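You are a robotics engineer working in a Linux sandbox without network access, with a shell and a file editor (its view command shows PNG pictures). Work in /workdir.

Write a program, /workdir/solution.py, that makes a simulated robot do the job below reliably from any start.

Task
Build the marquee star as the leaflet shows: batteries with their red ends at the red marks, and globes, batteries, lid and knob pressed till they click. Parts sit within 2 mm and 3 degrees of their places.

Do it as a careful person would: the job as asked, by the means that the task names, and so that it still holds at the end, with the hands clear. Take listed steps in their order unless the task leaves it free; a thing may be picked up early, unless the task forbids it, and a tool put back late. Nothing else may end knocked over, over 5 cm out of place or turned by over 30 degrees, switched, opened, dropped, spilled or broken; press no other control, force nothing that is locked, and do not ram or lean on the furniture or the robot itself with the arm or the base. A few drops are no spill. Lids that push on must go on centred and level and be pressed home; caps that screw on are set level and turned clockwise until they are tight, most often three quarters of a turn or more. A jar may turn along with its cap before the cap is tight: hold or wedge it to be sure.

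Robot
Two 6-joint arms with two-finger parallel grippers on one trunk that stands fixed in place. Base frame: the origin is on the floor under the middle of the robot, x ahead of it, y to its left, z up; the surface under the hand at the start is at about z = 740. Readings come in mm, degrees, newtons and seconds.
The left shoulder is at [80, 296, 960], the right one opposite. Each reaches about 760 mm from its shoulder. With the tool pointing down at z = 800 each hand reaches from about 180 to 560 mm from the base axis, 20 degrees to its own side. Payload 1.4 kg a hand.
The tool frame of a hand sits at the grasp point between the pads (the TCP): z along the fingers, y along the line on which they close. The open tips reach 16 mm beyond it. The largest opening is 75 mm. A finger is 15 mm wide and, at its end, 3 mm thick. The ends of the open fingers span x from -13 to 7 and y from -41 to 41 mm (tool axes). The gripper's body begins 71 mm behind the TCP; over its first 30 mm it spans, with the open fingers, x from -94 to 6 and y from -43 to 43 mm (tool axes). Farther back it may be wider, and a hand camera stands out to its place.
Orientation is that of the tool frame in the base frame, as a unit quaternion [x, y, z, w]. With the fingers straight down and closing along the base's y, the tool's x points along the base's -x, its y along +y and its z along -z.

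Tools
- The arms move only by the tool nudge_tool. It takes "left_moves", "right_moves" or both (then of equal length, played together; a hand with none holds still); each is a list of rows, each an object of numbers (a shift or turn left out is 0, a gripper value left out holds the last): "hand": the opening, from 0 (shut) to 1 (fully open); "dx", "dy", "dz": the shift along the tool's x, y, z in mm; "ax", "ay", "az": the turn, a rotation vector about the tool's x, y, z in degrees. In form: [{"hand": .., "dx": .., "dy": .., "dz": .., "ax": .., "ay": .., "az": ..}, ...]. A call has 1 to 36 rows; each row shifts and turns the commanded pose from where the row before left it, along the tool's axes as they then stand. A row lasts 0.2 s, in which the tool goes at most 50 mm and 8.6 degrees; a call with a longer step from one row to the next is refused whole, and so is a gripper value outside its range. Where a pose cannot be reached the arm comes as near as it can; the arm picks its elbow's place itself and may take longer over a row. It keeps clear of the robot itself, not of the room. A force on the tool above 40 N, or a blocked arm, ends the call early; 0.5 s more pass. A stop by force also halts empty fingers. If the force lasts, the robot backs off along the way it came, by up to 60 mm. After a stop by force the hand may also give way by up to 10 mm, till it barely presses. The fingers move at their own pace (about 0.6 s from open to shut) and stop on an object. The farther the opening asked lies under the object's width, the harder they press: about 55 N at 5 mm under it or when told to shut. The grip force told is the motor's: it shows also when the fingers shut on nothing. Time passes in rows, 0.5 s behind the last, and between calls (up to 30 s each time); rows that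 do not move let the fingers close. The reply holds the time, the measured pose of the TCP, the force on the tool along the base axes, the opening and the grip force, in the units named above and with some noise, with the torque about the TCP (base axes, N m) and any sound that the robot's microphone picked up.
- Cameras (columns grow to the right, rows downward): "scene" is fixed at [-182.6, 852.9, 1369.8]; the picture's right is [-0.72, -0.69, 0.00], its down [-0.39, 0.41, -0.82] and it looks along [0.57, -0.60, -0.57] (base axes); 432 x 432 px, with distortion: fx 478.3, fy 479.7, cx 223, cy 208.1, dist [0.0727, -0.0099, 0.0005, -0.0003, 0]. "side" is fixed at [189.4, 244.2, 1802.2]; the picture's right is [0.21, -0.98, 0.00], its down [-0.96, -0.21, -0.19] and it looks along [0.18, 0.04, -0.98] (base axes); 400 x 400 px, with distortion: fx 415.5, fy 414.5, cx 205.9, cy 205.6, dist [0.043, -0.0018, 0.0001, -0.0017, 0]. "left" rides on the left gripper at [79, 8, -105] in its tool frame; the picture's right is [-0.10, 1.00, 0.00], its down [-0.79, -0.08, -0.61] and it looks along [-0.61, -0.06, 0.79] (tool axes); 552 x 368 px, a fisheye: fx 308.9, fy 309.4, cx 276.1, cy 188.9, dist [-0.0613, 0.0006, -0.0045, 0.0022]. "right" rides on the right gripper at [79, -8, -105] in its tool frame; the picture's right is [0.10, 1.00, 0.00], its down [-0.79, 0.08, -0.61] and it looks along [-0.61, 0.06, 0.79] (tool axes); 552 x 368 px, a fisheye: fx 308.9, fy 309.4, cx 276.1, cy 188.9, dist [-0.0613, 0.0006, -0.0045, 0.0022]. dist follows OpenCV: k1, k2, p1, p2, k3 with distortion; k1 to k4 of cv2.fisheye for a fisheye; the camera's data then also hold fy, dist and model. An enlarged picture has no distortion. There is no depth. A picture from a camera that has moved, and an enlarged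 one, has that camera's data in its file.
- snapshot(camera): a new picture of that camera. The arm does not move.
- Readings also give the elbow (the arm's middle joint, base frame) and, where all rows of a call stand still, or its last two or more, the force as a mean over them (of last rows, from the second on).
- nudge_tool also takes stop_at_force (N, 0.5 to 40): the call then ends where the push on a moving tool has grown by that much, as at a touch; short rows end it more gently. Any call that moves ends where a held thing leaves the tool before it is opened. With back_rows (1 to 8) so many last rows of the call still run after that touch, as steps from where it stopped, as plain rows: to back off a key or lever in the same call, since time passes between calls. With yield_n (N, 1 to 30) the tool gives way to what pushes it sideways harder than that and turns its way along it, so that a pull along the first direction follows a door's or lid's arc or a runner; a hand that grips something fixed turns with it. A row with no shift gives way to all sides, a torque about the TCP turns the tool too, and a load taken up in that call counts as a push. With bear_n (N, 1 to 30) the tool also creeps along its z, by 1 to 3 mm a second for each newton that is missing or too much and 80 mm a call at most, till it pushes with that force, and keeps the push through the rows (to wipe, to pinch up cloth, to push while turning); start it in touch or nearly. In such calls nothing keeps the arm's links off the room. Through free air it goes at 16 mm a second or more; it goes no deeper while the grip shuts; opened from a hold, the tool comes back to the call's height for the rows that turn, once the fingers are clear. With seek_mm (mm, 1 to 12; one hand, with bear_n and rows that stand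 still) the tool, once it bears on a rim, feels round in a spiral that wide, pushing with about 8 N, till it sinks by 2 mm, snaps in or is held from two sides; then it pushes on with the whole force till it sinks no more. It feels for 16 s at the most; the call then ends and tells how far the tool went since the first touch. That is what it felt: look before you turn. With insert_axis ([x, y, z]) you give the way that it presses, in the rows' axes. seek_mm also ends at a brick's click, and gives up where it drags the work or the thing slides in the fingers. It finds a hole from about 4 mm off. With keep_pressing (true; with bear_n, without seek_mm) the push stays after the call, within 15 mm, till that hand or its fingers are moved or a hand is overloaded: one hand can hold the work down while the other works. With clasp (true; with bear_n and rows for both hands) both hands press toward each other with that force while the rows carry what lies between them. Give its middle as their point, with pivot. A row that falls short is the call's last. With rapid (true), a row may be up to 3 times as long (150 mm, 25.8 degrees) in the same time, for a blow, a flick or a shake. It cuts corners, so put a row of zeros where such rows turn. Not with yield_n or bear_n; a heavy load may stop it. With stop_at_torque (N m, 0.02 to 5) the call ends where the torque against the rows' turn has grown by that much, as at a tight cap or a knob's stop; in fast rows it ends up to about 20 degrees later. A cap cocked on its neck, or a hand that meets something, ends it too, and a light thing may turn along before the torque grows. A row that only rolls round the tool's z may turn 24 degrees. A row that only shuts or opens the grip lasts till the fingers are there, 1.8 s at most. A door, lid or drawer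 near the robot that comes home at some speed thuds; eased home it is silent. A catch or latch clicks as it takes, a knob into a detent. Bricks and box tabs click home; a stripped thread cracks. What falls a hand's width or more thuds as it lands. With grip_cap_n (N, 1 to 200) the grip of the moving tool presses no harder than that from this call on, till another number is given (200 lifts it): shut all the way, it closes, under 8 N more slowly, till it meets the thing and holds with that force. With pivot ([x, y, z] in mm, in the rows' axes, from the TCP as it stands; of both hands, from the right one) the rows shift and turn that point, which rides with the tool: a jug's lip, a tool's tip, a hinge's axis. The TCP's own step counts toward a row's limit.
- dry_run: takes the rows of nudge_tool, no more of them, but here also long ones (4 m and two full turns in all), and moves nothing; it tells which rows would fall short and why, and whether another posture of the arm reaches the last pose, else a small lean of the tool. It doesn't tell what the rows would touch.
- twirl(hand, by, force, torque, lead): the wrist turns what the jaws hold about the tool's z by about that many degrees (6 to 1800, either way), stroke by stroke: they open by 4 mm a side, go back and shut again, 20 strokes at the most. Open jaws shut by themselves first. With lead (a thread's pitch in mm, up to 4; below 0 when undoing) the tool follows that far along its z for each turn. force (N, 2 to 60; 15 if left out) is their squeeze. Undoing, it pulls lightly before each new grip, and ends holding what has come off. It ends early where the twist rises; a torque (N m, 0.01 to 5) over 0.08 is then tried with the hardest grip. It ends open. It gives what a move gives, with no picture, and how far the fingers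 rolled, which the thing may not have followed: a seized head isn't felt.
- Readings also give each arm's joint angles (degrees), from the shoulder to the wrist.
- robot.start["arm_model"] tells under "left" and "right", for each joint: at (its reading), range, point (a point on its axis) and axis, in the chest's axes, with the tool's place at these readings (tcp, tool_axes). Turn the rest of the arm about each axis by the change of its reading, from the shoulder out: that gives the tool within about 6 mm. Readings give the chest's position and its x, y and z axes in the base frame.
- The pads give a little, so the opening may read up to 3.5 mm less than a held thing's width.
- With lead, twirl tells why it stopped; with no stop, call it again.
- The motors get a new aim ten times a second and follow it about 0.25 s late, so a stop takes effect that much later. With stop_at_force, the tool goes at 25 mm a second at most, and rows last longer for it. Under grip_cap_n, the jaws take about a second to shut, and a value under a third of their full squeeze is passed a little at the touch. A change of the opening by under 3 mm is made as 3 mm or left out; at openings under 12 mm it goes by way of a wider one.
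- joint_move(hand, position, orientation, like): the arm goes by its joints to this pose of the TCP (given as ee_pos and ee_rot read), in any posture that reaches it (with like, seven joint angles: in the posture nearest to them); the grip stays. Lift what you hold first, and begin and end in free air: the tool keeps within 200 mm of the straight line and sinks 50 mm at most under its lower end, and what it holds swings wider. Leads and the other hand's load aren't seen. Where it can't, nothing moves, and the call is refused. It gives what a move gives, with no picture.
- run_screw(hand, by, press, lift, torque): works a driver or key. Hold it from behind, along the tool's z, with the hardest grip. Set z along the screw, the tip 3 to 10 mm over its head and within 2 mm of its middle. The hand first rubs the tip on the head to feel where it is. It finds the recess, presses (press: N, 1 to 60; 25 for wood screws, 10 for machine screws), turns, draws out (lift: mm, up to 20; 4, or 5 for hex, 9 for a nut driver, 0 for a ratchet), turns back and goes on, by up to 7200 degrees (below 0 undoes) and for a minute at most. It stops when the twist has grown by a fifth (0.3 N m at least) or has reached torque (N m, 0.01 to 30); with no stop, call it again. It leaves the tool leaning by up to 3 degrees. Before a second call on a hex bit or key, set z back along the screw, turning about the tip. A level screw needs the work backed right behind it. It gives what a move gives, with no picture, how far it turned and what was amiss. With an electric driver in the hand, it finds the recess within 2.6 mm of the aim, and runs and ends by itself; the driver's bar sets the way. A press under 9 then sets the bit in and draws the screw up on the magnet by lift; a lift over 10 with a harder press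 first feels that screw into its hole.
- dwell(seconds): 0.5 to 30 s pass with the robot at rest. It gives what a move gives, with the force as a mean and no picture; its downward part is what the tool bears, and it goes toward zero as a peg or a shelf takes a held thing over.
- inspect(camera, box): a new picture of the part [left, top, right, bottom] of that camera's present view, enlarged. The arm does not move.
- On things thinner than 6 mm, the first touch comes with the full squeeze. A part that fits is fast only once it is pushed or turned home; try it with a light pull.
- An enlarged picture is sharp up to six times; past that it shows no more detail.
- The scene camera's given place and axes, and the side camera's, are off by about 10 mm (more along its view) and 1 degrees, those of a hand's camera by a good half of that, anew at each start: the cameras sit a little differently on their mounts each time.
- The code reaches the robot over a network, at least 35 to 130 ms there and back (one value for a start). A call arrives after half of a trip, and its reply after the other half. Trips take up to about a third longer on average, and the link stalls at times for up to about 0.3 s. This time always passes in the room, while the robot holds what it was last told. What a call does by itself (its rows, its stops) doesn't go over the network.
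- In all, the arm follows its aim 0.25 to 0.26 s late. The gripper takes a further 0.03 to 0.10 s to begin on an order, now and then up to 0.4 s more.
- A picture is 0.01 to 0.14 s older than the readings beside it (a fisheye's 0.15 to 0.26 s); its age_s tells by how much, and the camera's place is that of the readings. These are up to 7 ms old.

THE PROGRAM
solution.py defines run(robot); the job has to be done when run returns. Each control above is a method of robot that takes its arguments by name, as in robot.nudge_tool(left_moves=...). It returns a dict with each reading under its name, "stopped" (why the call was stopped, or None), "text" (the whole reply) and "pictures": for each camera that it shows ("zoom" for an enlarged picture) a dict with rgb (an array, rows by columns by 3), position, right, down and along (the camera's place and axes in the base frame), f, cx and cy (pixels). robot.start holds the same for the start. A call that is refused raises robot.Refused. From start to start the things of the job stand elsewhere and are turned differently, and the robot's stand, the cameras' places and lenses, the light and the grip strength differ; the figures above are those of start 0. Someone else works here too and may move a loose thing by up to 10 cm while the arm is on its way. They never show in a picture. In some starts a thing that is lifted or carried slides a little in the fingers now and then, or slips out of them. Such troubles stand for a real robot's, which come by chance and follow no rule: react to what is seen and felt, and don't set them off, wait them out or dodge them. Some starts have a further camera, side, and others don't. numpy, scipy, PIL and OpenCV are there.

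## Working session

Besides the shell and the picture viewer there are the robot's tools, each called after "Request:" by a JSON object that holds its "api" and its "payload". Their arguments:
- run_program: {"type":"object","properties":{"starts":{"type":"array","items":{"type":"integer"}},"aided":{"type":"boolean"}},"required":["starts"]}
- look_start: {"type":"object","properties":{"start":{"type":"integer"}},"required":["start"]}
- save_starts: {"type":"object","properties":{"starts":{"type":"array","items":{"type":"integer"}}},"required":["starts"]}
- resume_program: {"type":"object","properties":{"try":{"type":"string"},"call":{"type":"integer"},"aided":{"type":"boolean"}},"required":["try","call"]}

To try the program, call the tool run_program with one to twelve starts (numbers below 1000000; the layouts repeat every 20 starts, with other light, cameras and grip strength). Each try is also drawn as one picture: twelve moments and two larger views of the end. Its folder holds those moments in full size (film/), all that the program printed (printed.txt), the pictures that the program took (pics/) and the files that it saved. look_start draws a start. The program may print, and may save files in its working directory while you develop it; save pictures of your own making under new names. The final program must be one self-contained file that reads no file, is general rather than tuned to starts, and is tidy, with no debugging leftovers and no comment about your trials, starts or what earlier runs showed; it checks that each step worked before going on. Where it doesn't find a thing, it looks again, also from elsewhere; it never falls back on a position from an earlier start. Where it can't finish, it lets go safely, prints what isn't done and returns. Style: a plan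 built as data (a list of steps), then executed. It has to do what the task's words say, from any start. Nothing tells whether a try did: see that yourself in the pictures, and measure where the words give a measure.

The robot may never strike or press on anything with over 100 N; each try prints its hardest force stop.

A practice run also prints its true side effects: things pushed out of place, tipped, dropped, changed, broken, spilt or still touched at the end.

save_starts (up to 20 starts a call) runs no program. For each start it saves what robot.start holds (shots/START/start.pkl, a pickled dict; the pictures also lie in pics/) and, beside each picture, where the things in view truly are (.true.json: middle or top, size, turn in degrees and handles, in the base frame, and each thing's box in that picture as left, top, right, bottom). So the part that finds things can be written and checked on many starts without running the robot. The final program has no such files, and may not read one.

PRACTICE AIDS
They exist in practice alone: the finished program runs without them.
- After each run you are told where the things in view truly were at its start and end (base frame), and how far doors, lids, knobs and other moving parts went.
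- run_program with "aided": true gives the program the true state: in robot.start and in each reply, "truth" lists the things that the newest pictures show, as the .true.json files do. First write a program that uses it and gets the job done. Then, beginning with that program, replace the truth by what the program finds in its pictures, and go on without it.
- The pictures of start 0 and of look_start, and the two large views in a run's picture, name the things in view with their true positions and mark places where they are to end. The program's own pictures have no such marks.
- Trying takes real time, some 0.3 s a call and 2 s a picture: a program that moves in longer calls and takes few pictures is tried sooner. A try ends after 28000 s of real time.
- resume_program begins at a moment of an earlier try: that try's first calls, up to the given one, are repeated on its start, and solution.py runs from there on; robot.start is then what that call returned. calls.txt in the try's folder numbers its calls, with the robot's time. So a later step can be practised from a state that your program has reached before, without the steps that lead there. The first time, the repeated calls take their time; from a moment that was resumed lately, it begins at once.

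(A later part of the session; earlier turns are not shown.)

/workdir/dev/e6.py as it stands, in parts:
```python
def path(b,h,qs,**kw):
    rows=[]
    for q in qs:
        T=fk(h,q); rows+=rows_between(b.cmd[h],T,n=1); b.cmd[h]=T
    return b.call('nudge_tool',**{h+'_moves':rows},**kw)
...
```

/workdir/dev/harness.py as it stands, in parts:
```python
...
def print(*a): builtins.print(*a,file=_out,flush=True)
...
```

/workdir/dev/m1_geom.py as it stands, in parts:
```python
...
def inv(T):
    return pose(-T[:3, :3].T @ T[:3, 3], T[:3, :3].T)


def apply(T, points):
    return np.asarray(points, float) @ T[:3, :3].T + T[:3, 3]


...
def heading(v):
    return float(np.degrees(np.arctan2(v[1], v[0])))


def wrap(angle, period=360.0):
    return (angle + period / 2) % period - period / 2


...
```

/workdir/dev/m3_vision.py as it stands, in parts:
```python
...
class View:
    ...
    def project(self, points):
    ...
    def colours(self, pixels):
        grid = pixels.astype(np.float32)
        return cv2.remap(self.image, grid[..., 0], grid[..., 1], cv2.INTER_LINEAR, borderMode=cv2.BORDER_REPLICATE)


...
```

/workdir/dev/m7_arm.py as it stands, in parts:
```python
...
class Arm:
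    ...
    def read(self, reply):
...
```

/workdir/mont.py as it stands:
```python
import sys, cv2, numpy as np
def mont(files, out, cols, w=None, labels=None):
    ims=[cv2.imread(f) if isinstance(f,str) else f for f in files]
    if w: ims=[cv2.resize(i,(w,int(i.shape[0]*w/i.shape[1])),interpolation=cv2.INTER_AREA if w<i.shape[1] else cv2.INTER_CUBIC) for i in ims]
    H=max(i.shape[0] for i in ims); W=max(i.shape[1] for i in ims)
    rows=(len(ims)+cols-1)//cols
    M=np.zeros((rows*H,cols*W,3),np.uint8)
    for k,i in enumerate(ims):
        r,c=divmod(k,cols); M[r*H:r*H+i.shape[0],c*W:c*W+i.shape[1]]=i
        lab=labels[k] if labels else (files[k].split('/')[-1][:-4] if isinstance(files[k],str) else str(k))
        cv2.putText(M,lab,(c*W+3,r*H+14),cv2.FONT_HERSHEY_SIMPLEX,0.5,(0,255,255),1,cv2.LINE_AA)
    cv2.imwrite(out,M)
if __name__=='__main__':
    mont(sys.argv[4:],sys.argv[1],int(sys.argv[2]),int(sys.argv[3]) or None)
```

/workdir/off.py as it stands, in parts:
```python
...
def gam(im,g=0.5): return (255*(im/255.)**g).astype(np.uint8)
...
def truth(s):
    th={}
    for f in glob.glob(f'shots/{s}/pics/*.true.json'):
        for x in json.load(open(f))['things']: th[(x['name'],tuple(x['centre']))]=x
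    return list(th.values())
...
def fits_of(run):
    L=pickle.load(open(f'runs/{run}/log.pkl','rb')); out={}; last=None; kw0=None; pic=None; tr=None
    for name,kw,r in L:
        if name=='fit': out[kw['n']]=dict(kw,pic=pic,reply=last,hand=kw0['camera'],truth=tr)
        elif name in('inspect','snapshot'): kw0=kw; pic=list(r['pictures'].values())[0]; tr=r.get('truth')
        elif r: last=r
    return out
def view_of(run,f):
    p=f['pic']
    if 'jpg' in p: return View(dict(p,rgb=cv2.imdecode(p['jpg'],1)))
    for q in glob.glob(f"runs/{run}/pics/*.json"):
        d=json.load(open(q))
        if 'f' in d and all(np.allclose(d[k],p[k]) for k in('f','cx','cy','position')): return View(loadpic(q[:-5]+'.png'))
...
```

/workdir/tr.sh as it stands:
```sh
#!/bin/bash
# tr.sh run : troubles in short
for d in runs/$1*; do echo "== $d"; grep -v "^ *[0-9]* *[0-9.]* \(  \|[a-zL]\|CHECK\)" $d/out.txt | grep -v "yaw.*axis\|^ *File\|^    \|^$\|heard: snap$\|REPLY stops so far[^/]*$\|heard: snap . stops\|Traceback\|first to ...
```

View /workdir/v/a.png

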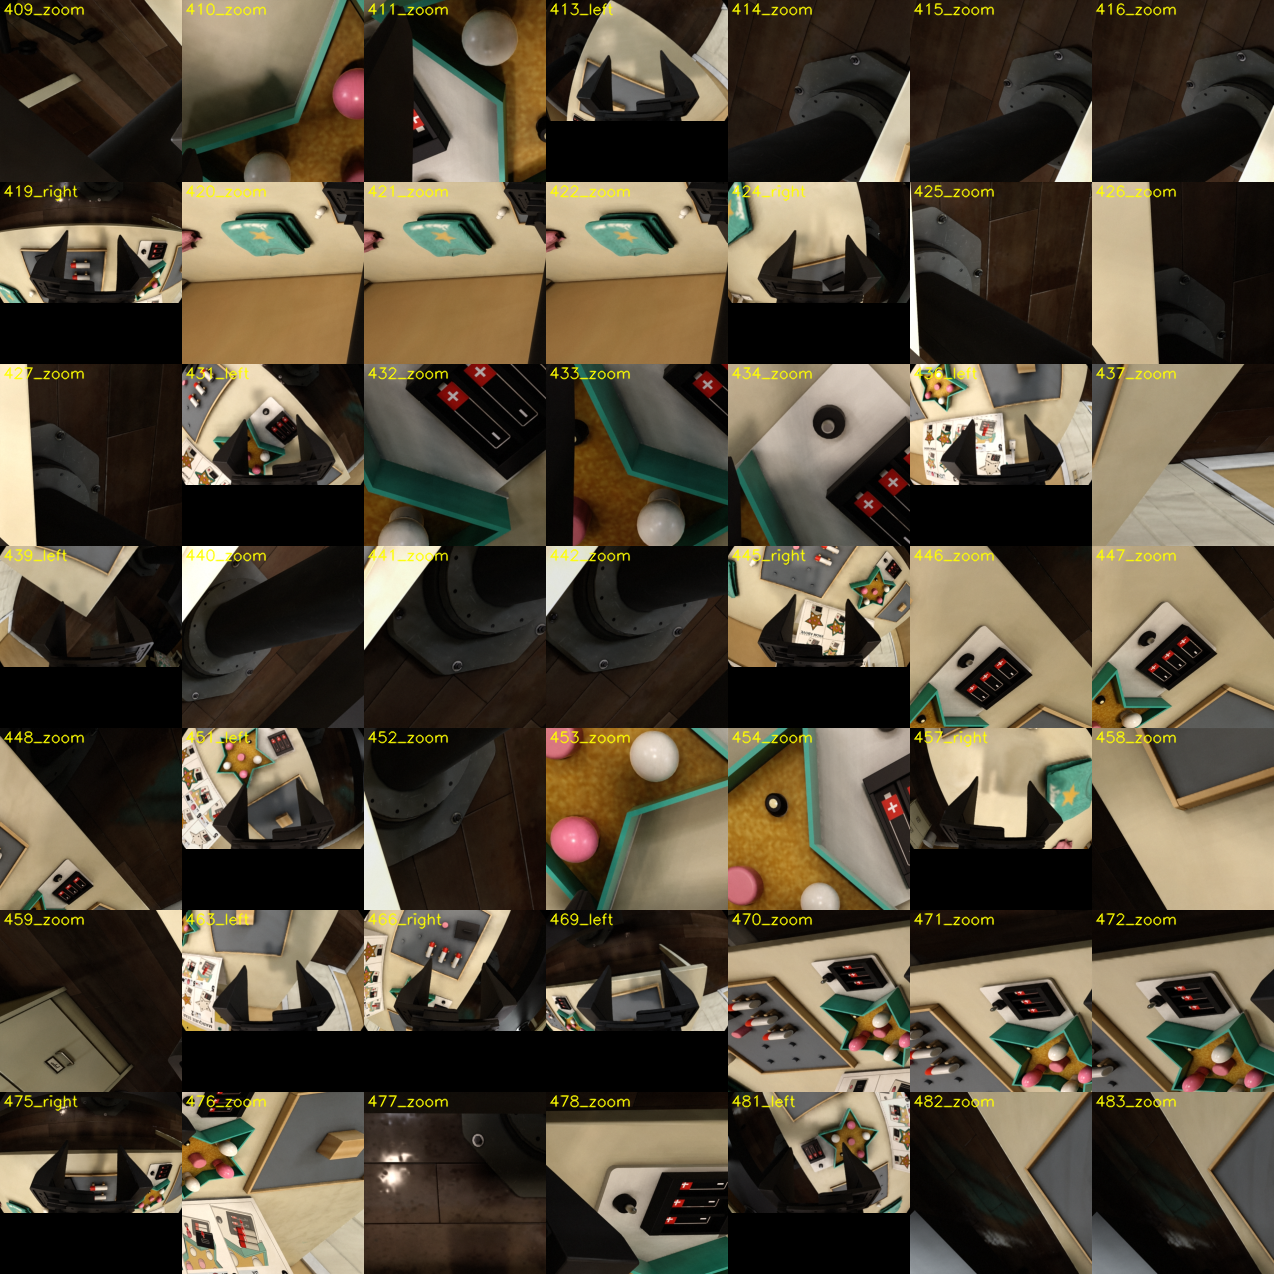

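Request:
{"api": "run_program", "payload": {"starts": [404,423,443,463,425,444,501,513,515,516], "aided": true}}

```text
start 404: the program ran to its end; ended at 952 s after 417 calls; force stops 0; side effects: none; picture: runs/040_start404/film.png
truly, at the start (base frame, mm): star backboard middle [446.0, 241.0, 751.0], turned -90.0 degrees; glitter liner middle [435.0, 532.0, 775.0], turned -101.0 degrees; star rim middle [436.0, 532.0, 759.0], turned -101.0 degrees; white globe middle [492.0, 0.0, 758.0], turned -103.0 degrees; pink globe middle [547.0, -9.0, 758.0], turned -163.0 degrees; white globe middle [535.0, -162.0, 758.0], turned 102.0 degrees; white globe middle [471.0, -38.0, 761.0], turned -88.0 degrees; pink globe middle [473.0, -108.0, 761.0], turned -88.0 degrees; battery middle [331.0, -17.0, 760.0], turned -88.0 degrees; battery middle [375.0, -15.0, 760.0], turned -88.0 degrees; battery middle [419.0, -14.0, 760.0], turned -88.0 degrees; battery lid middle [356.0, -131.0, 755.0], turned -88.0 degrees; dimmer knob middle [450.0, -151.0, 754.0], turned -88.0 degrees; globe tray middle [432.0, -74.0, 749.0], turned -88.0 degrees; star tray middle [431.0, 533.0, 753.0], turned -101.0 degrees; marquee leaflet middle [737.0, 242.0, 873.0], turned -94.0 degrees
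truly, at the end (base frame, mm): star backboard middle [447.0, 241.0, 751.0], turned -90.0 degrees; glitter liner middle [482.0, 240.0, 760.0], turned -90.0 degrees; star rim middle [464.0, 235.0, 758.0], turned 126.0 degrees; white globe middle [429.0, 272.0, 769.0], turned -53.0 degrees; pink globe middle [489.0, 189.0, 769.0], turned -21.0 degrees; white globe middle [429.0, 209.0, 769.0], turned -48.0 degrees; white globe middle [526.0, 241.0, 769.0], turned -141.0 degrees; pink globe middle [489.0, 292.0, 769.0], turned -62.0 degrees; battery middle [345.0, 254.0, 754.0], turned -90.0 degrees; battery middle [363.0, 255.0, 755.0], turned -89.0 degrees; battery middle [327.0, 254.0, 754.0], turned -89.0 degrees; battery lid middle [345.0, 254.0, 765.0], turned -90.0 degrees; dimmer knob middle [346.0, 194.0, 759.0], turned -135.0 degrees; star tray middle [431.0, 533.0, 753.0], turned -101.0 degrees
all steps done

start 423: the program ran to its end; ended at 1408 s after 575 calls; force stops 0; side effects: none; picture: runs/040_start423/film.png
truly, at the start (base frame, mm): star backboard middle [468.0, 95.0, 751.0], turned -90.0 degrees; glitter liner middle [477.0, 374.0, 781.0], turned -77.0 degrees; star rim middle [489.0, 380.0, 759.0], turned -124.0 degrees; white globe middle [608.0, -108.0, 758.0], turned 151.0 degrees; pink globe middle [589.0, -163.0, 758.0], turned 88.0 degrees; white globe middle [565.0, -358.0, 753.0], turned -13.0 degrees; white globe middle [553.0, -105.0, 758.0], turned 138.0 degrees; pink globe middle [528.0, -205.0, 758.0], turned -132.0 degrees; battery middle [396.0, -135.0, 760.0], turned -90.0 degrees; battery middle [440.0, -135.0, 760.0], turned -90.0 degrees; battery middle [484.0, -135.0, 760.0], turned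 -90.0 degrees; battery lid middle [404.0, -233.0, 755.0], turned 14.0 degrees; dimmer knob middle [472.0, -222.0, 754.0], turned 98.0 degrees; globe tray middle [495.0, -195.0, 749.0], turned -90.0 degrees; star tray middle [474.0, 374.0, 753.0], turned -82.0 degrees
truly, at the end (base frame, mm): star backboard middle [468.0, 95.0, 751.0], turned -90.0 degrees; glitter liner middle [485.0, 101.0, 760.0], turned 54.0 degrees; star rim middle [496.0, 85.0, 758.0], turned -162.0 degrees; white globe middle [450.0, 127.0, 769.0], turned 149.0 degrees; pink globe middle [510.0, 44.0, 769.0], turned 99.0 degrees; white globe middle [450.0, 63.0, 769.0], turned -101.0 degrees; white globe middle [547.0, 95.0, 769.0], turned 15.0 degrees; pink globe middle [510.0, 146.0, 769.0], turned 26.0 degrees; battery middle [348.0, 109.0, 754.0], turned -89.0 degrees; battery middle [384.0, 109.0, 754.0], turned -89.0 degrees; battery middle [366.0, 109.0, 754.0], turned -89.0 degrees; battery lid middle [366.0, 109.0, 765.0], turned 90.0 degrees; dimmer knob middle [366.0, 49.0, 759.0], turned 104.0 degrees; star tray middle [474.0, 374.0, 753.0], turned -82.0 degrees
all steps done

start 443: the program ran to its end; ended at 1340 s after 508 calls; force stops 0; side effects: none; picture: runs/040_start443/film.png
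truly, at the start (base frame, mm): star backboard middle [468.0, 95.0, 751.0], turned -90.0 degrees; glitter liner middle [477.0, 374.0, 781.0], turned -77.0 degrees; star rim middle [489.0, 380.0, 759.0], turned -124.0 degrees; white globe middle [608.0, -108.0, 758.0], turned 151.0 degrees; pink globe middle [589.0, -163.0, 758.0], turned 88.0 degrees; white globe middle [565.0, -358.0, 753.0], turned -13.0 degrees; white globe middle [553.0, -105.0, 758.0], turned 138.0 degrees; pink globe middle [528.0, -205.0, 758.0], turned -132.0 degrees; battery middle [396.0, -135.0, 760.0], turned -90.0 degrees; battery middle [440.0, -135.0, 760.0], turned -90.0 degrees; battery middle [484.0, -135.0, 760.0], turned -90.0 degrees; battery lid middle [404.0, -233.0, 755.0], turned 14.0 degrees; dimmer knob middle [472.0, -222.0, 754.0], turned 98.0 degrees; globe tray middle [495.0, -195.0, 749.0], turned -90.0 degrees; star tray middle [474.0, 374.0, 753.0], turned -82.0 degrees; marquee leaflet middle [757.0, 88.0, 873.0], turned -89.0 degrees
truly, at the end (base frame, mm): star backboard middle [466.0, 95.0, 751.0], turned -90.0 degrees; glitter liner middle [494.0, 87.0, 760.0], turned -162.0 degrees; star rim middle [495.0, 86.0, 758.0], turned -162.0 degrees; white globe middle [449.0, 63.0, 769.0], turned 43.0 degrees; pink globe middle [509.0, 44.0, 769.0], turned 133.0 degrees; white globe middle [546.0, 96.0, 769.0], turned -11.0 degrees; white globe middle [448.0, 127.0, 769.0], turned -22.0 degrees; pink globe middle [509.0, 147.0, 769.0], turned 23.0 degrees; battery middle [347.0, 109.0, 754.0], turned -89.0 degrees; battery middle [383.0, 109.0, 755.0], turned -89.0 degrees; battery middle [365.0, 109.0, 754.0], turned -88.0 degrees; battery lid middle [365.0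, 109.0, 765.0], turned 91.0 degrees; dimmer knob middle [365.0, 49.0, 759.0], turned 167.0 degrees; star tray middle [474.0, 374.0, 753.0], turned -82.0 degrees
all steps done

start 463: the program ran to its end; ended at 1439 s after 593 calls; force stops 0; side effects: none; picture: runs/040_start463/film.png
truly, at the start (base frame, mm): star backboard middle [468.0, 95.0, 751.0], turned -90.0 degrees; glitter liner middle [477.0, 374.0, 781.0], turned -77.0 degrees; star rim middle [489.0, 380.0, 759.0], turned -124.0 degrees; white globe middle [608.0, -108.0, 758.0], turned 151.0 degrees; pink globe middle [589.0, -163.0, 758.0], turned 88.0 degrees; white globe middle [565.0, -358.0, 753.0], turned -13.0 degrees; white globe middle [553.0, -105.0, 758.0], turned 138.0 degrees; pink globe middle [528.0, -205.0, 758.0], turned -132.0 degrees; battery middle [396.0, -135.0, 760.0], turned -90.0 degrees; battery middle [440.0, -135.0, 760.0], turned -90.0 degrees; battery middle [484.0, -135.0, 760.0], turned -90.0 degrees; battery lid middle [404.0, -233.0, 755.0], turned 14.0 degrees; dimmer knob middle [472.0, -222.0, 754.0], turned 98.0 degrees; globe tray middle [495.0, -195.0, 749.0], turned -90.0 degrees; star tray middle [474.0, 374.0, 753.0], turned -82.0 degrees
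truly, at the end (base frame, mm): star backboard middle [468.0, 94.0, 751.0], turned -90.0 degrees; glitter liner middle [496.0, 85.0, 760.0], turned -162.0 degrees; star rim middle [497.0, 104.0, 758.0], turned -18.0 degrees; white globe middle [450.0, 126.0, 769.0], turned -179.0 degrees; pink globe middle [511.0, 43.0, 769.0], turned 108.0 degrees; white globe middle [450.0, 63.0, 769.0], turned -123.0 degrees; white globe middle [548.0, 94.0, 769.0], turned 8.0 degrees; pink globe middle [511.0, 146.0, 769.0], turned 48.0 degrees; battery middle [385.0, 108.0, 754.0], turned -90.0 degrees; battery middle [349.0, 108.0, 755.0], turned -90.0 degrees; battery middle [367.0, 108.0, 754.0], turned -90.0 degrees; battery lid middle [367.0, 108.0, 765.0], turned 90.0 degrees; dimmer knob middle [367.0, 48.0, 759.0], turned 76.0 degrees; star tray middle [474.0, 374.0, 753.0], turned -82.0 degrees
all steps done

start 425: the program ran to its end; ended at 2575 s after 1301 calls; force stops 0; side effects: none; picture: runs/040_start425/film.png
truly, at the start (base frame, mm): star backboard middle [353.0, 127.0, 751.0], turned -89.0 degrees; glitter liner middle [380.0, 448.0, 775.0], turned -87.0 degrees; star rim middle [381.0, 448.0, 759.0], turned -87.0 degrees; white globe middle [482.0, -61.0, 759.0], turned -147.0 degrees; pink globe middle [561.0, -174.0, 752.0], turned 2.0 degrees; white globe middle [512.0, -393.0, 752.0], turned 83.0 degrees; white globe middle [404.0, -137.0, 758.0], turned -161.0 degrees; pink globe middle [446.0, -203.0, 758.0], turned 99.0 degrees; battery middle [296.0, -85.0, 760.0], turned -90.0 degrees; battery middle [340.0, -85.0, 760.0], turned -90.0 degrees; battery middle [384.0, -85.0, 760.0], turned -90.0 degrees;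 battery lid middle [317.0, -200.0, 755.0], turned -90.0 degrees; dimmer knob middle [381.0, -243.0, 754.0], turned -116.0 degrees; globe tray middle [395.0, -145.0, 749.0], turned -90.0 degrees; marquee leaflet middle [693.0, 136.0, 873.0], turned -98.0 degrees
truly, at the end (base frame, mm): star backboard middle [353.0, 127.0, 751.0], turned -89.0 degrees; glitter liner middle [388.0, 128.0, 760.0], turned -89.0 degrees; star rim middle [370.0, 134.0, 758.0], turned 55.0 degrees; white globe middle [334.0, 158.0, 769.0], turned 63.0 degrees; pink globe middle [396.0, 76.0, 769.0], turned 103.0 degrees; white globe middle [512.0, -393.0, 752.0], turned 83.0 degrees; white globe middle [432.0, 129.0, 769.0], turned -56.0 degrees; pink globe middle [394.0, 179.0, 769.0], turned -49.0 degrees; battery middle [296.0, -85.0, 760.0], turned -90.0 degrees; battery middle [340.0, -85.0, 760.0], turned -90.0 degrees; battery middle [384.0, -85.0, 760.0], turned -90.0 degrees; battery lid middle [317.0, -200.0, 755.0], turned -90.0 degrees; dimmer knob middle [381.0, -243.0, 754.0], turned -116.0 degrees; star tray middle [376.0, 447.0, 753.0], turned -87.0 degrees; folded teal t-shirt middle [580.0, -505.0, 771.0], turned -89.0 degrees
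<run_path>.Trouble: it takes too many tries

start 444: the program ran to its end; ended at 942 s after 401 calls; force stops 0; side effects: none; picture: runs/040_start444/film.png
truly, at the start (base frame, mm): star backboard middle [446.0, 240.0, 751.0], turned -90.0 degrees; glitter liner middle [436.0, 532.0, 775.0], turned -101.0 degrees; star rim middle [436.0, 532.0, 759.0], turned -101.0 degrees; white globe middle [492.0, 0.0, 758.0], turned -103.0 degrees; pink globe middle [547.0, -9.0, 758.0], turned -163.0 degrees; white globe middle [535.0, -163.0, 758.0], turned 102.0 degrees; white globe middle [471.0, -38.0, 761.0], turned -88.0 degrees; pink globe middle [473.0, -108.0, 761.0], turned -88.0 degrees; battery middle [331.0, -17.0, 760.0], turned -88.0 degrees; battery middle [375.0, -15.0, 760.0], turned -88.0 degrees; battery middle [419.0, -14.0, 760.0], turned -88.0 degrees; battery lid middle [355.0, -131.0, 755.0], turned -88.0 degrees; dimmer knob middle [450.0, -151.0, 754.0], turned -88.0 degrees; globe tray middle [432.0, -74.0, 749.0], turned -88.0 degrees
truly, at the end (base frame, mm): star backboard middle [447.0, 241.0, 751.0], turned -90.0 degrees; glitter liner middle [475.0, 232.0, 760.0], turned -162.0 degrees; star rim middle [464.0, 235.0, 758.0], turned 126.0 degrees; white globe middle [429.0, 273.0, 769.0], turned -31.0 degrees; pink globe middle [489.0, 189.0, 769.0], turned 118.0 degrees; white globe middle [429.0, 209.0, 769.0], turned -39.0 degrees; white globe middle [527.0, 241.0, 769.0], turned -139.0 degrees; pink globe middle [490.0, 292.0, 769.0], turned -59.0 degrees; battery middle [328.0, 255.0, 754.0], turned -91.0 degrees; battery middle [346.0, 255.0, 754.0], turned -90.0 degrees; battery middle [364.0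, 255.0, 755.0], turned -90.0 degrees; battery lid middle [346.0, 255.0, 765.0], turned -90.0 degrees; dimmer knob middle [345.0, 195.0, 759.0], turned -57.0 degrees; star tray middle [431.0, 533.0, 753.0], turned -101.0 degrees
all steps done

start 501: the program ran to its end; ended at 991 s after 420 calls; force stops 0; side effects: none; picture: runs/040_start501/film.png
truly, at the start (base frame, mm): star backboard middle [324.0, 160.0, 751.0], turned -97.0 degrees; glitter liner middle [326.0, 454.0, 778.0], turned -90.0 degrees; star rim middle [309.0, 460.0, 759.0], turned 54.0 degrees; white globe middle [469.0, -4.0, 752.0], turned -16.0 degrees; pink globe middle [423.0, -192.0, 761.0], turned -98.0 degrees; white globe middle [426.0, -255.0, 758.0], turned 151.0 degrees; white globe middle [411.0, -135.0, 758.0], turned -60.0 degrees; pink globe middle [363.0, -219.0, 761.0], turned -98.0 degrees; battery middle [239.0, -106.0, 760.0], turned -98.0 degrees; battery middle [282.0, -112.0, 760.0], turned -98.0 degrees; battery middle [326.0, -118.0, 760.0], turned -98.0 degrees; battery lid middle [244.0, -188.0, 755.0], turned -111.0 degrees; dimmer knob middle [261.0, -261.0, 754.0], turned 8.0 degrees; globe tray middle [328.0, -179.0, 749.0], turned -98.0 degrees; marquee leaflet middle [644.0, 127.0, 873.0], turned -87.0 degrees; star tray middle [334.0, 451.0, 753.0], turned -78.0 degrees
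truly, at the end (base frame, mm): star backboard middle [340.0, 157.0, 751.0], turned -97.0 degrees; glitter liner middle [357.0, 150.0, 760.0], turned 119.0 degrees; star rim middle [356.0, 149.0, 758.0], turned 119.0 degrees; white globe middle [419.0, 148.0, 769.0], turned 131.0 degrees; pink globe middle [376.0, 101.0, 769.0], turned -85.0 degrees; white globe middle [319.0, 127.0, 769.0], turned -37.0 degrees; white globe middle [326.0, 191.0, 769.0], turned 62.0 degrees; pink globe middle [388.0, 203.0, 769.0], turned -67.0 degrees; battery middle [241.0, 183.0, 754.0], turned -97.0 degrees; battery middle [259.0, 180.0, 754.0], turned -96.0 degrees; battery middle [223.0, 185.0, 754.0], turned -96.0 degrees; battery lid middle [241.0, 183.0, 765.0], turned -97.0 degrees; dimmer knob middle [234.0, 123.0, 759.0], turned 5.0 degrees; star tray middle [334.0, 451.0, 753.0], turned -78.0 degrees; folded teal t-shirt middle [530.0, -505.0, 771.0], turned -89.0 degrees; folded teal t-shirt middle [540.0, -501.0, 750.0], turned -91.0 degrees
all steps done

start 513: the program ran to its end; ended at 1377 s after 582 calls; force stops 0; side effects: none; picture: runs/040_start513/film.png
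truly, at the start (base frame, mm): star backboard middle [355.0, 201.0, 751.0], turned -89.0 degrees; glitter liner middle [365.0, 452.0, 781.0], turned -104.0 degrees; star rim middle [371.0, 510.0, 759.0], turned -11.0 degrees; white globe middle [509.0, -61.0, 758.0], turned -19.0 degrees; pink globe middle [490.0, -105.0, 758.0], turned 151.0 degrees; white globe middle [547.0, -162.0, 752.0], turned -138.0 degrees; white globe middle [438.0, -41.0, 758.0], turned 29.0 degrees; pink globe middle [433.0, -227.0, 758.0], turned 113.0 degrees; battery middle [295.0, -71.0, 760.0], turned -91.0 degrees; battery middle [339.0, -71.0, 760.0], turned -91.0 degrees; battery middle [383.0, -72.0, 760.0], turned -91.0 degrees; battery lid middle [314.0, -186.0, 755.0], turned -91.0 degrees; dimmer knob middle [381.0, -196.0, 754.0], turned 37.0 degrees; marquee leaflet middle [685.0, 184.0, 873.0], turned -93.0 degrees; globe tray middle [393.0, -132.0, 749.0], turned -91.0 degrees; star tray middle [361.0, 481.0, 753.0], turned -89.0 degrees
truly, at the end (base frame, mm): star backboard middle [354.0, 201.0, 751.0], turned -89.0 degrees; glitter liner middle [390.0, 202.0, 760.0], turned -89.0 degrees; star rim middle [390.0, 201.0, 758.0], turned -89.0 degrees; white globe middle [337.0, 169.0, 769.0], turned -148.0 degrees; pink globe middle [398.0, 150.0, 769.0], turned -20.0 degrees; white globe middle [336.0, 232.0, 769.0], turned 104.0 degrees; white globe middle [434.0, 202.0, 769.0], turned 48.0 degrees; pink globe middle [396.0, 253.0, 769.0], turned 79.0 degrees; battery middle [253.0, 213.0, 754.0], turned -89.0 degrees; battery middle [271.0, 213.0, 754.0], turned -90.0 degrees; battery middle [235.0, 212.0, 754.0], turned -88.0 degrees; battery lid middle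 [253.0, 213.0, 765.0], turned -89.0 degrees; dimmer knob middle [254.0, 153.0, 759.0], turned 16.0 degrees; star tray middle [361.0, 481.0, 753.0], turned -89.0 degrees; folded teal t-shirt middle [580.0, -454.0, 771.0], turned -89.0 degrees; folded teal t-shirt middle [590.0, -450.0, 750.0], turned -91.0 degrees
all steps done

start 515: the program ran to its end; ended at 1228 s after 509 calls; force stops 0; side effects: none; picture: runs/040_start515/film.png
truly, at the start (base frame, mm): star backboard middle [450.0, 130.0, 751.0], turned -90.0 degrees; glitter liner middle [442.0, 382.0, 775.0], turned -89.0 degrees; star rim middle [443.0, 382.0, 759.0], turned -89.0 degrees; white globe middle [526.0, -12.0, 758.0], turned 130.0 degrees; pink globe middle [532.0, -85.0, 758.0], turned 9.0 degrees; white globe middle [631.0, -160.0, 752.0], turned -173.0 degrees; white globe middle [449.0, -52.0, 758.0], turned -48.0 degrees; pink globe middle [479.0, -227.0, 758.0], turned 41.0 degrees; battery middle [336.0, -68.0, 760.0], turned -88.0 degrees; battery middle [380.0, -67.0, 760.0], turned -88.0 degrees; battery middle [424.0, -65.0, 760.0], turned -88.0 degrees; battery lid middle [361.0, -182.0, 755.0], turned -88.0 degrees; dimmer knob middle [423.0, -144.0, 754.0], turned -88.0 degrees; globe tray middle [437.0, -125.0, 749.0], turned -88.0 degrees; star tray middle [437.0, 382.0, 753.0], turned -89.0 degrees
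truly, at the end (base frame, mm): star backboard middle [449.0, 130.0, 751.0], turned -90.0 degrees; glitter liner middle [477.0, 139.0, 760.0], turned -18.0 degrees; star rim middle [477.0, 121.0, 758.0], turned -162.0 degrees; white globe middle [430.0, 99.0, 769.0], turned -98.0 degrees; pink globe middle [491.0, 181.0, 769.0], turned 55.0 degrees; white globe middle [431.0, 162.0, 769.0], turned -119.0 degrees; white globe middle [528.0, 130.0, 769.0], turned -124.0 degrees; pink globe middle [491.0, 79.0, 769.0], turned 162.0 degrees; battery middle [347.0, 145.0, 754.0], turned -90.0 degrees; battery middle [329.0, 145.0, 754.0], turned -89.0 degrees; battery middle [365.0, 144.0, 754.0], turned -90.0 degrees; battery lid middle [347.0, 145.0, 765.0], turned -90.0 degrees; dimmer knob middle [347.0, 85.0, 759.0], turned -110.0 degrees; star tray middle [437.0, 382.0, 753.0], turned -89.0 degrees
all steps done

start 516: the program ran to its end; ended at 1142 s after 488 calls; force stops 0; side effects: none; picture: runs/040_start516/film.png
truly, at the start (base frame, mm): star backboard middle [296.0, 168.0, 751.0], turned -91.0 degrees; glitter liner middle [333.0, 464.0, 775.0], turned -98.0 degrees; star rim middle [333.0, 464.0, 759.0], turned -98.0 degrees; white globe middle [403.0, -19.0, 758.0], turned 83.0 degrees; pink globe middle [451.0, -126.0, 759.0], turned -118.0 degrees; white globe middle [404.0, -228.0, 758.0], turned 86.0 degrees; white globe middle [374.0, -73.0, 761.0], turned -98.0 degrees; pink globe middle [374.0, -114.0, 758.0], turned 98.0 degrees; battery middle [240.0, -28.0, 760.0], turned -98.0 degrees; battery middle [284.0, -35.0, 760.0], turned -98.0 degrees; battery middle [327.0, -41.0, 760.0], turned -98.0 degrees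; battery lid middle [271.0, -144.0, 755.0], turned 57.0 degrees; dimmer knob middle [316.0, -216.0, 754.0], turned 85.0 degrees; globe tray middle [329.0, -102.0, 749.0], turned -98.0 degrees; marquee leaflet middle [637.0, 173.0, 873.0], turned -90.0 degrees; star tray middle [328.0, 465.0, 753.0], turned -98.0 degrees
truly, at the end (base frame, mm): star backboard middle [333.0, 166.0, 751.0], turned -91.0 degrees; glitter liner middle [351.0, 171.0, 760.0], turned 53.0 degrees; star rim middle [351.0, 159.0, 758.0], turned 125.0 degrees; white globe middle [316.0, 198.0, 769.0], turned 131.0 degrees; pink globe middle [377.0, 216.0, 769.0], turned -49.0 degrees; white globe middle [315.0, 134.0, 769.0], turned -30.0 degrees; white globe middle [413.0, 164.0, 769.0], turned -60.0 degrees; pink globe middle [375.0, 114.0, 769.0], turned -31.0 degrees; battery middle [250.0, 181.0, 754.0], turned -91.0 degrees; battery middle [232.0, 182.0, 754.0], turned -91.0 degrees; battery middle [214.0, 182.0, 754.0], turned -91.0 degrees; battery lid middle [232.0, 182.0, 765.0], turned -91.0 degrees; dimmer knob middle [231.0, 122.0, 759.0], turned -20.0 degrees; star tray middle [328.0, 465.0, 753.0], turned -98.0 degrees; folded teal t-shirt middle [530.0, -455.0, 771.0], turned -89.0 degrees; folded teal t-shirt middle [540.0, -451.0, 750.0], turned -91.0 degrees
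all steps done
```

```bash
cd /workdir && ./tr.sh 040 110 | cut -c1-900; grep -n "white globe" runs/040_start425/out.txt | grep -v "look from" | awk '/at \[ *(4[89]|5[0-4])[0-9]\.[0-9]* +-(3[6-9]|4[0-2])[0-9]/' | cut -c1-190 | head -40
```

```text
== runs/040_start404
D0@103|D1@122|D2@140|D3@161|D4@196|D5@243|D6@300|D7@323|D8@348|D9@373|D10@395|D11@415|real 1369.8018333911896 cpu 114.200886858|
== runs/040_start423
D0@138|D1@157|D2@208|D3@243|D4@298|D5@356|D6@446|D7@472|D8@499|D9@527|D10@549|D11@573|real 1899.5608661174774 cpu 173.856047183|
== runs/040_start425
D0@124|D1@149|D2@183|D3@235|D4@274|D5@328|white globe at the lower right: no hand can get at the white globe|     23 white globe at the lower right: no white globe is in sight|<run_path>.Trouble: it takes too many tries|real 4094.74858212471 cpu 601.521973181|
== runs/040_start443
D0@118|D1@142|D2@196|D3@231|D4@278|D5@327|D6@382|D7@408|D8@440|D9@465|D10@487|D11@506|real 1819.445421218872 cpu 192.472490554|
== runs/040_start444
D0@95|D1@115|D2@134|D3@155|D4@192|D5@241|D6@289|D7@313|D8@335|D9@358|D10@378|D11@399|real 1359.9545359611511 cpu 121.399650946|
== runs/040_start463
D0@129|D1@157|D2@212|D3@276|D4@324|D5@370|D6@448|D7@482|D8@509|D9@547|D10@571|D11@591|real 2123.545783996582 cpu 168.266191259|
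== runs/040_start501
D0@104|D1@123|D2@157|D3@177|D4@199|D5@230|D6@280|D7@313|D8@341|D9@379|D10@400|D11@418|real 1517.8975491523743 cpu 164.470577412|
== runs/040_start513
D0@136|D1@160|D2@200|D3@260|D4@310|D5@361|white globe at the lower right: no white globe is in sight|D6@450|D7@477|D8@502|D9@540|D10@560|D11@580|real 1932.5941317081451 cpu 193.657310728|
== runs/040_start515
D0@129|D1@150|D2@200|D3@237|D4@284|D5@330|D6@381|D7@406|D8@429|lower battery: the battery is not where it was|D9@470|D10@488|D11@507|real 1703.807826757431 cpu 172.720372703|
== runs/040_start516
D0@117|D1@143|D2@163|D3@199|D4@249|D5@303|D6@352|D7@386|D8@410|D9@434|D10@466|D11@486|real 1610.5334448814392 cpu 168.132204638|
89:  92  189.3 confirm white globe False share 0.55 length 84 hue 0.19 at [ 547.95 -415.92  750.1 ] [f050]
94:  97  203.5 confirm white globe True share 0.93 length 94 hue 0.05 at [ 507.85 -392.48  750.27] [f052]
```

```bash
cd /workdir && sed -n '88,125p' runs/040_start425/out.txt | cut -c1-170; grep -n "no hand can get" -B6 -A24 runs/040_start425/out.txt | cut -c1-170
```

```text
  92  189.3 neck 6.8 tilt 105 bearing 312 upright -3.0 rival -1.4
  92  189.3 confirm white globe False share 0.55 length 84 hue 0.19 at [ 547.95 -415.92  750.1 ] [f050]
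  93  189.3 neck 7.2 tilt 96 bearing 333 upright -6.6 rival 2.8
  93  189.3 confirm white globe False share 0.50 length 94 hue 0.18 at [ 553.59 -414.44  750.07] [f051]
  95  203.5 look from right [ 362.48 -298.62  854.32] for ['white globe']
  97  203.5 neck 7.0 tilt 90 bearing 174 upright -2.5 rival 4.7
  97  203.5 confirm white globe True share 0.93 length 94 hue 0.05 at [ 507.85 -392.48  750.27] [f052]
  98  207.6 look from right [ 483.43 -452.42  853.8 ] for ['shirt']
 100  207.6 confirm shirt False share 0.22 length 671 hue 0.51 at [ 562.53 -538.63  742.57] [f053]
 101  207.6 confirm shirt True share 0.40 length 636 hue 0.06 at [ 561.52 -475.99  743.09] [f054]
 102  209.3 CHECKPOINT c0
backboard [378.51 127.99 740.  ] yaw -89 axis [0. 0. 1.]
leaflet [600.11 151.14 740.  ] yaw -97 axis [ 0. -0.  1.]
tray [ 392.93 -144.31  740.  ] yaw 90 axis [0. 0. 1.]
tray [361.04 452.26 740.  ] yaw 3 axis [0. 0. 1.]
liner [371.4 450.1 766. ] yaw 57 axis [-0.01  0.01  1.  ]
rim [371.33 449.88 746.  ] yaw 58 axis [ 0.   -0.01  1.  ]
battery [294.95 -86.45 760.1 ] yaw -90 axis [0.   0.01 1.  ]
battery [338.19 -86.78 760.1 ] yaw -90 axis [0.   0.01 1.  ]
battery [381.26 -87.1  760.1 ] yaw -90 axis [-0.    0.01  1.  ]
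lid [ 315.15 -199.65  746.  ] yaw 90 axis [ 0.01 -0.    1.  ]
pink globe [ 444.43 -202.07  758.3 ] yaw -171 axis [ 0.99  0.16 -0.05]
white globe [475.16 -61.64 758.3 ] yaw 129 axis [-0.63  0.78  0.  ]
knob [ 378.17 -242.15  746.  ] yaw -4 axis [-0.01  0.    1.  ]
pink globe [ 559.92 -178.82  752.3 ] yaw -87 axis [ 0.05 -1.    0.  ]
white globe [ 403.38 -136.9   758.3 ] yaw 108 axis [-0.31  0.95  0.1 ]
white globe [ 506.48 -391.99  752.3 ] yaw 174 axis [-0.99  0.1   0.  ]
holders [ 392.93 -144.31  740.  ] yaw -90 axis [0. 0. 1.]
stand [361.04 452.26 740.  ] yaw 3 axis [0. 0. 1.]
shirt [ 562.8  -475.73  740.  ] yaw 1 axis [-0.02 -0.01  1.  ]
 102  209.3 LEG glitter liner over the sockets: left cost 0.0 last True w 24 take [371.2  450.27 789.  ] z [ 0.01 -0.01 -1.  ] put [378.51 127.99 774.4 ] z [ 0.  0. -1.]
 105  219.3 board share 0.93 length 1055 off [ 0.87  0.41 -1.34 -0.16 -0.45 -0.02] [f055]
 107  223.9 sight liner share 0.77 length 507 off [-0.71  0.52  4.55 -0.08  1.19  0.44] at [370.54 449.82 770.54] axis [0.   0.03 1.  ] error 1.5 hue 0.46 [f056]
 107  223.9 take changes by [ 0.51 -0.29 -6.    1.17 -0.21 -0.44] cost 3.2
 108  227.6    settle 0 [-0.13  0.36  1.6 ] turn 0.28
 109  229.4 gripped width 21.4 for 24 miss [-0.17  0.36  1.03] force [0.29 0.5  2.15]
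 110  232.0 lifted width 21.4 force [-0.2  0.3 -1.5]
 112  237.1 board share 0.84 length 522 off [-0.63  0.04 -0.86 -0.2  -0.2   0.09] [f057]
351- 325  807.2 REPLY heard: snap
352- 325  807.2 bear 13 z 752.3 ceiling 757.6 force [ 0.14 -0.22 14.86]
353- 326  808.8 relaxed miss [-0.01  0.1   1.82] force [-0.68 -0.24 -0.19]
354- 328  813.2 DONE 5 white globe at the lower left
355- 329  814.3 CHECKPOINT c6
356- 329  814.3 LEG white globe at the lower right: left cost inf last True w 24.6 take [ 515.43 -392.93  752.3 ] z [-0.99  0.1  -0.  ] put [336.58  95.7  760.94] z [-0. 
357:white globe at the lower right: no hand can get at the white globe
358- 331  814.3 neck 3.2 tilt 90 bearing 285 upright -12.4 rival -1.0
359- 331  814.3 confirm white globe False share 0.40 length 82 hue 0.16 at [ 359.11 -275.34  749.83] [f106]
360- 332  814.3 neck 0.9 tilt 90 bearing 315 upright -10.9 rival -2.5
361- 332  814.3 confirm white globe False share 0.34 length 90 hue 0.16 at [ 363.59 -277.24  751.79] [f107]
362- 333  814.3 neck 1.0 tilt 87 bearing 213 upright -12.0 rival -1.9
363- 333  814.3 confirm white globe False share 0.33 length 81 hue 0.13 at [ 491.7 -272.2  751.3] [f108]
364- 335  825.0 look from right [ 480.58 -454.41  852.23] for ['white globe']
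365- 337  825.0 neck 0.0 tilt 84 bearing 258 upright -9.1 rival -2.3
366- 337  825.0 confirm white globe False share 0.21 length 80 hue 0.10 at [453.03 -21.66 759.68] [f109]
367- 338  825.0 neck 2.7 tilt 90 bearing 282 upright -9.7 rival 1.8
368- 338  825.0 confirm white globe False share 0.34 length 85 hue 0.10 at [430.96 -16.01 757.79] [f110]
369- 339  831.0 look from right [ 513.18 -300.88  854.68] for ['white globe']
370- 341  831.0 neck 4.5 tilt 84 bearing 201 upright -5.5 rival 2.2
371- 341  831.0 confirm white globe False share 0.39 length 82 hue 0.04 at [ 771.36 -133.59  755.29] [f111]
372- 342  831.0 neck 2.3 tilt 90 bearing 36 upright -4.7 rival 2.3
373- 342  831.0 confirm white globe False share 0.39 length 89 hue 0.11 at [ 728.81 -133.16  755.35] [f112]
374- 343  831.0 neck 7.4 tilt 84 bearing 57 upright -2.3 rival 2.3
375- 343  831.0 confirm white globe False share 0.41 length 95 hue 0.08 at [ 836.22 -126.22  749.31] [f113]
376- 344  836.3 look from right [ 511.97 -298.7   851.73] for ['white globe']
377- 346  836.3 neck 1.1 tilt 96 bearing 165 upright -1.5 rival -0.4
378- 346  836.3 confirm white globe False share 0.48 length 47 hue 0.02 at [ 159.63 -446.62  750.91] [f114]
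379- 347  836.3 neck -0.3 tilt 90 bearing 90 upright -2.4 rival -0.8
380- 347  836.3 confirm white globe False share 0.56 length 49 hue 0.01 at [ 159.28 -449.07  750.52] [f115]
381- 348  836.3 neck 3.9 tilt 84 bearing 222 upright -5.0 rival 0.2
```

```bash
cd /workdir && D=runs/040_start425; python3 mont.py v/a.png 3 400 $D/f052.jpg $D/f053.jpg $D/f054.jpg; cat > sh.py <<'EOF'
exec(open('off.py').read())
for s in range(20):
    T=[t for t in truth(s)] if os.path.exists(f'shots/{s}') else []
    if s==5: print([ {k:v for k,v in t.items() if k!='box'} for t in T if 'shirt' in t['name']])
for d in sorted(glob.glob('runs/0[34]*_start*')):
    if not os.path.exists(d+'/log.pkl') or d<'runs/031': continue
    run=d[5:]; F=fits_of(run)
    for n,f in F.items():
        if f['text'].startswith('confirm shirt'):
            S=[t for t in f['truth'] or [] if 'shirt' in t['name']]
            c=np.mean([t['centre'][:2] for t in S],0) if S else np.full(2,np.nan)
            print(run,n,f['text'][14:42],'err',(f['place'][:2,3]-c).round(),'yaw %.0f'%wrap(heading(f['place'][:3,0]),180))
EOF
python3 sh.py
```

```text
[]
035_start205 53 True share 0.40 length 609 h err [-22. -34.] yaw 3
036_start211 92 True share 0.40 length 440 h err [-24.  38.] yaw 0
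037_start212 43 True share 0.43 length 402 h err [nan nan] yaw -1
037_start214 50 False share 0.25 length 597  err [ 6. 14.] yaw -90
037_start225 51 False share 0.14 length 636  err [ -0. -10.] yaw 89
037_start225 52 False share 0.35 length 659  err [-18.  25.] yaw -1
037_start225 53 False share 0.25 length 605  err [-2. 12.] yaw 89
040_start425 53 False share 0.22 length 671  err [-22. -36.] yaw 2
040_start425 54 True share 0.40 length 636 h err [-23.  27.] yaw 1
```

View /workdir/v/a.png

```text
The path /workdir/v/a.png does not exist. Please provide a valid path.
```

```bash
cd /workdir && D=runs/040_start425; python3 mont.py v/a.png 3 400 $D/f052.jpg $D/f053.jpg $D/f054.jpg runs/035_start205/f053.jpg runs/036_start211/f092.jpg runs/037_start225/f052.jpg; python3 - <<'EOF'
import pickle
L=pickle.load(open('/workdir/runs/040_start425/log.pkl','rb'))
for n,k,r in L:
    if r and r.get('truth') and sum('shirt' in t['name'] for t in r['truth'])==2:
        print([{k:v for k,v in t.items() if k not in('box',)} for t in r['truth'] if 'shirt' in t['name']]); break
EOF
grep -c "for \['shirt'\]" runs/040*/out.txt runs/037*/out.txt | tr '\n' ' '
```

```text
[{'name': 'folded teal t-shirt', 'centre': [580.0, -505.0, 771.0], 'size': [189.0, 229.0, 21.0], 'yaw': -89.0, 'tilt': 0, 'foot_top_z': [761.0, 782.0]}, {'name': 'folded teal t-shirt', 'centre': [590.0, -501.0, 750.0], 'size': [189.0, 229.0, 21.0], 'yaw': -91.0, 'tilt': 0, 'foot_top_z': [738.0, 762.0]}]
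runs/040_start404/out.txt:0 runs/040_start423/out.txt:0 runs/040_start425/out.txt:1 runs/040_start443/out.txt:1 runs/040_start444/out.txt:0 runs/040_start463/out.txt:0 runs/040_start501/out.txt:1 runs/040_start513/out.txt:1 runs/040_start515/out.txt:1 runs/040_start516/out.txt:0 runs/037_start212/out.txt:1 runs/037_start213/out.txt:1 runs/037_start214/out.txt:1 runs/037_start215/out.txt:1 runs/037_start216/out.txt:0 runs/037_start217/out.txt:1 runs/037_start218/out.txt:1 runs/037_start219/out.txt:0 runs/037_start221/out.txt:1 runs/037_start223/out.txt:1 runs/037_start225/out.txt:1 runs/037_start231/out.txt:1 
```

View /workdir/v/a.png

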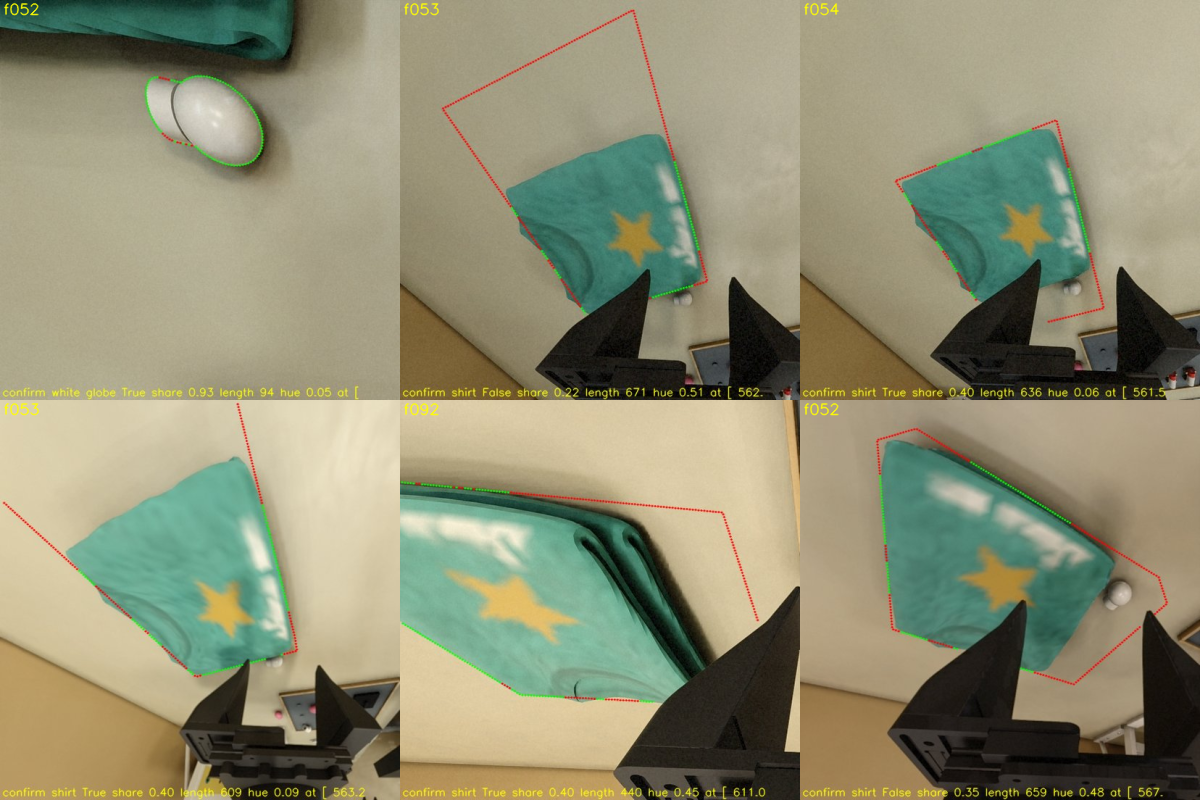

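```bash
cd /workdir && cat > sh2.py <<'EOF'
exec(open('off.py').read())
ims=[]
for run,n in (('040_start425',54),('035_start205',53),('037_start225',52),('037_start214',50)):
    f=fits_of(run)[n]; v=view_of(run,f)
    c=np.mean([t['centre'][:2] for t in f['truth'] if 'shirt' in t['name']],0)
    for z in (776,742):
        g=np.concatenate([c+np.moveaxis(np.mgrid[-160:160,-160:160],0,-1),np.full((320,320,1),z)],-1)
        im=gam(v.colours(v.project(apply(inv(f['camera']),g))),0.7)[:,:,::-1].copy()
        for k in range(-100,101,20):
            for a,b in (((160+k,156),(160+k,164)),((156,160+k),(164,160+k))): cv2.line(im,a,b,(0,0,255),1)
        cv2.rectangle(im,(160-85,160-100),(160+85,160+100),(255,0,255),1)
        ims.append(im)
    print(run,c,f['camera'][:3,3])
mont(ims[::2]+ims[1::2],'v/a.png',4)
EOF
python3 sh2.py
```

```text
040_start425 [ 585. -503.] [ 471.98 -493.75  959.69]
035_start205 [ 585. -503.] [ 460.37 -547.79  940.69]
037_start225 [ 585. -503.] [ 396.24 -496.75  942.  ]
037_start214 [ 630. -405.] [ 392.12 -117.19 1027.42]
```

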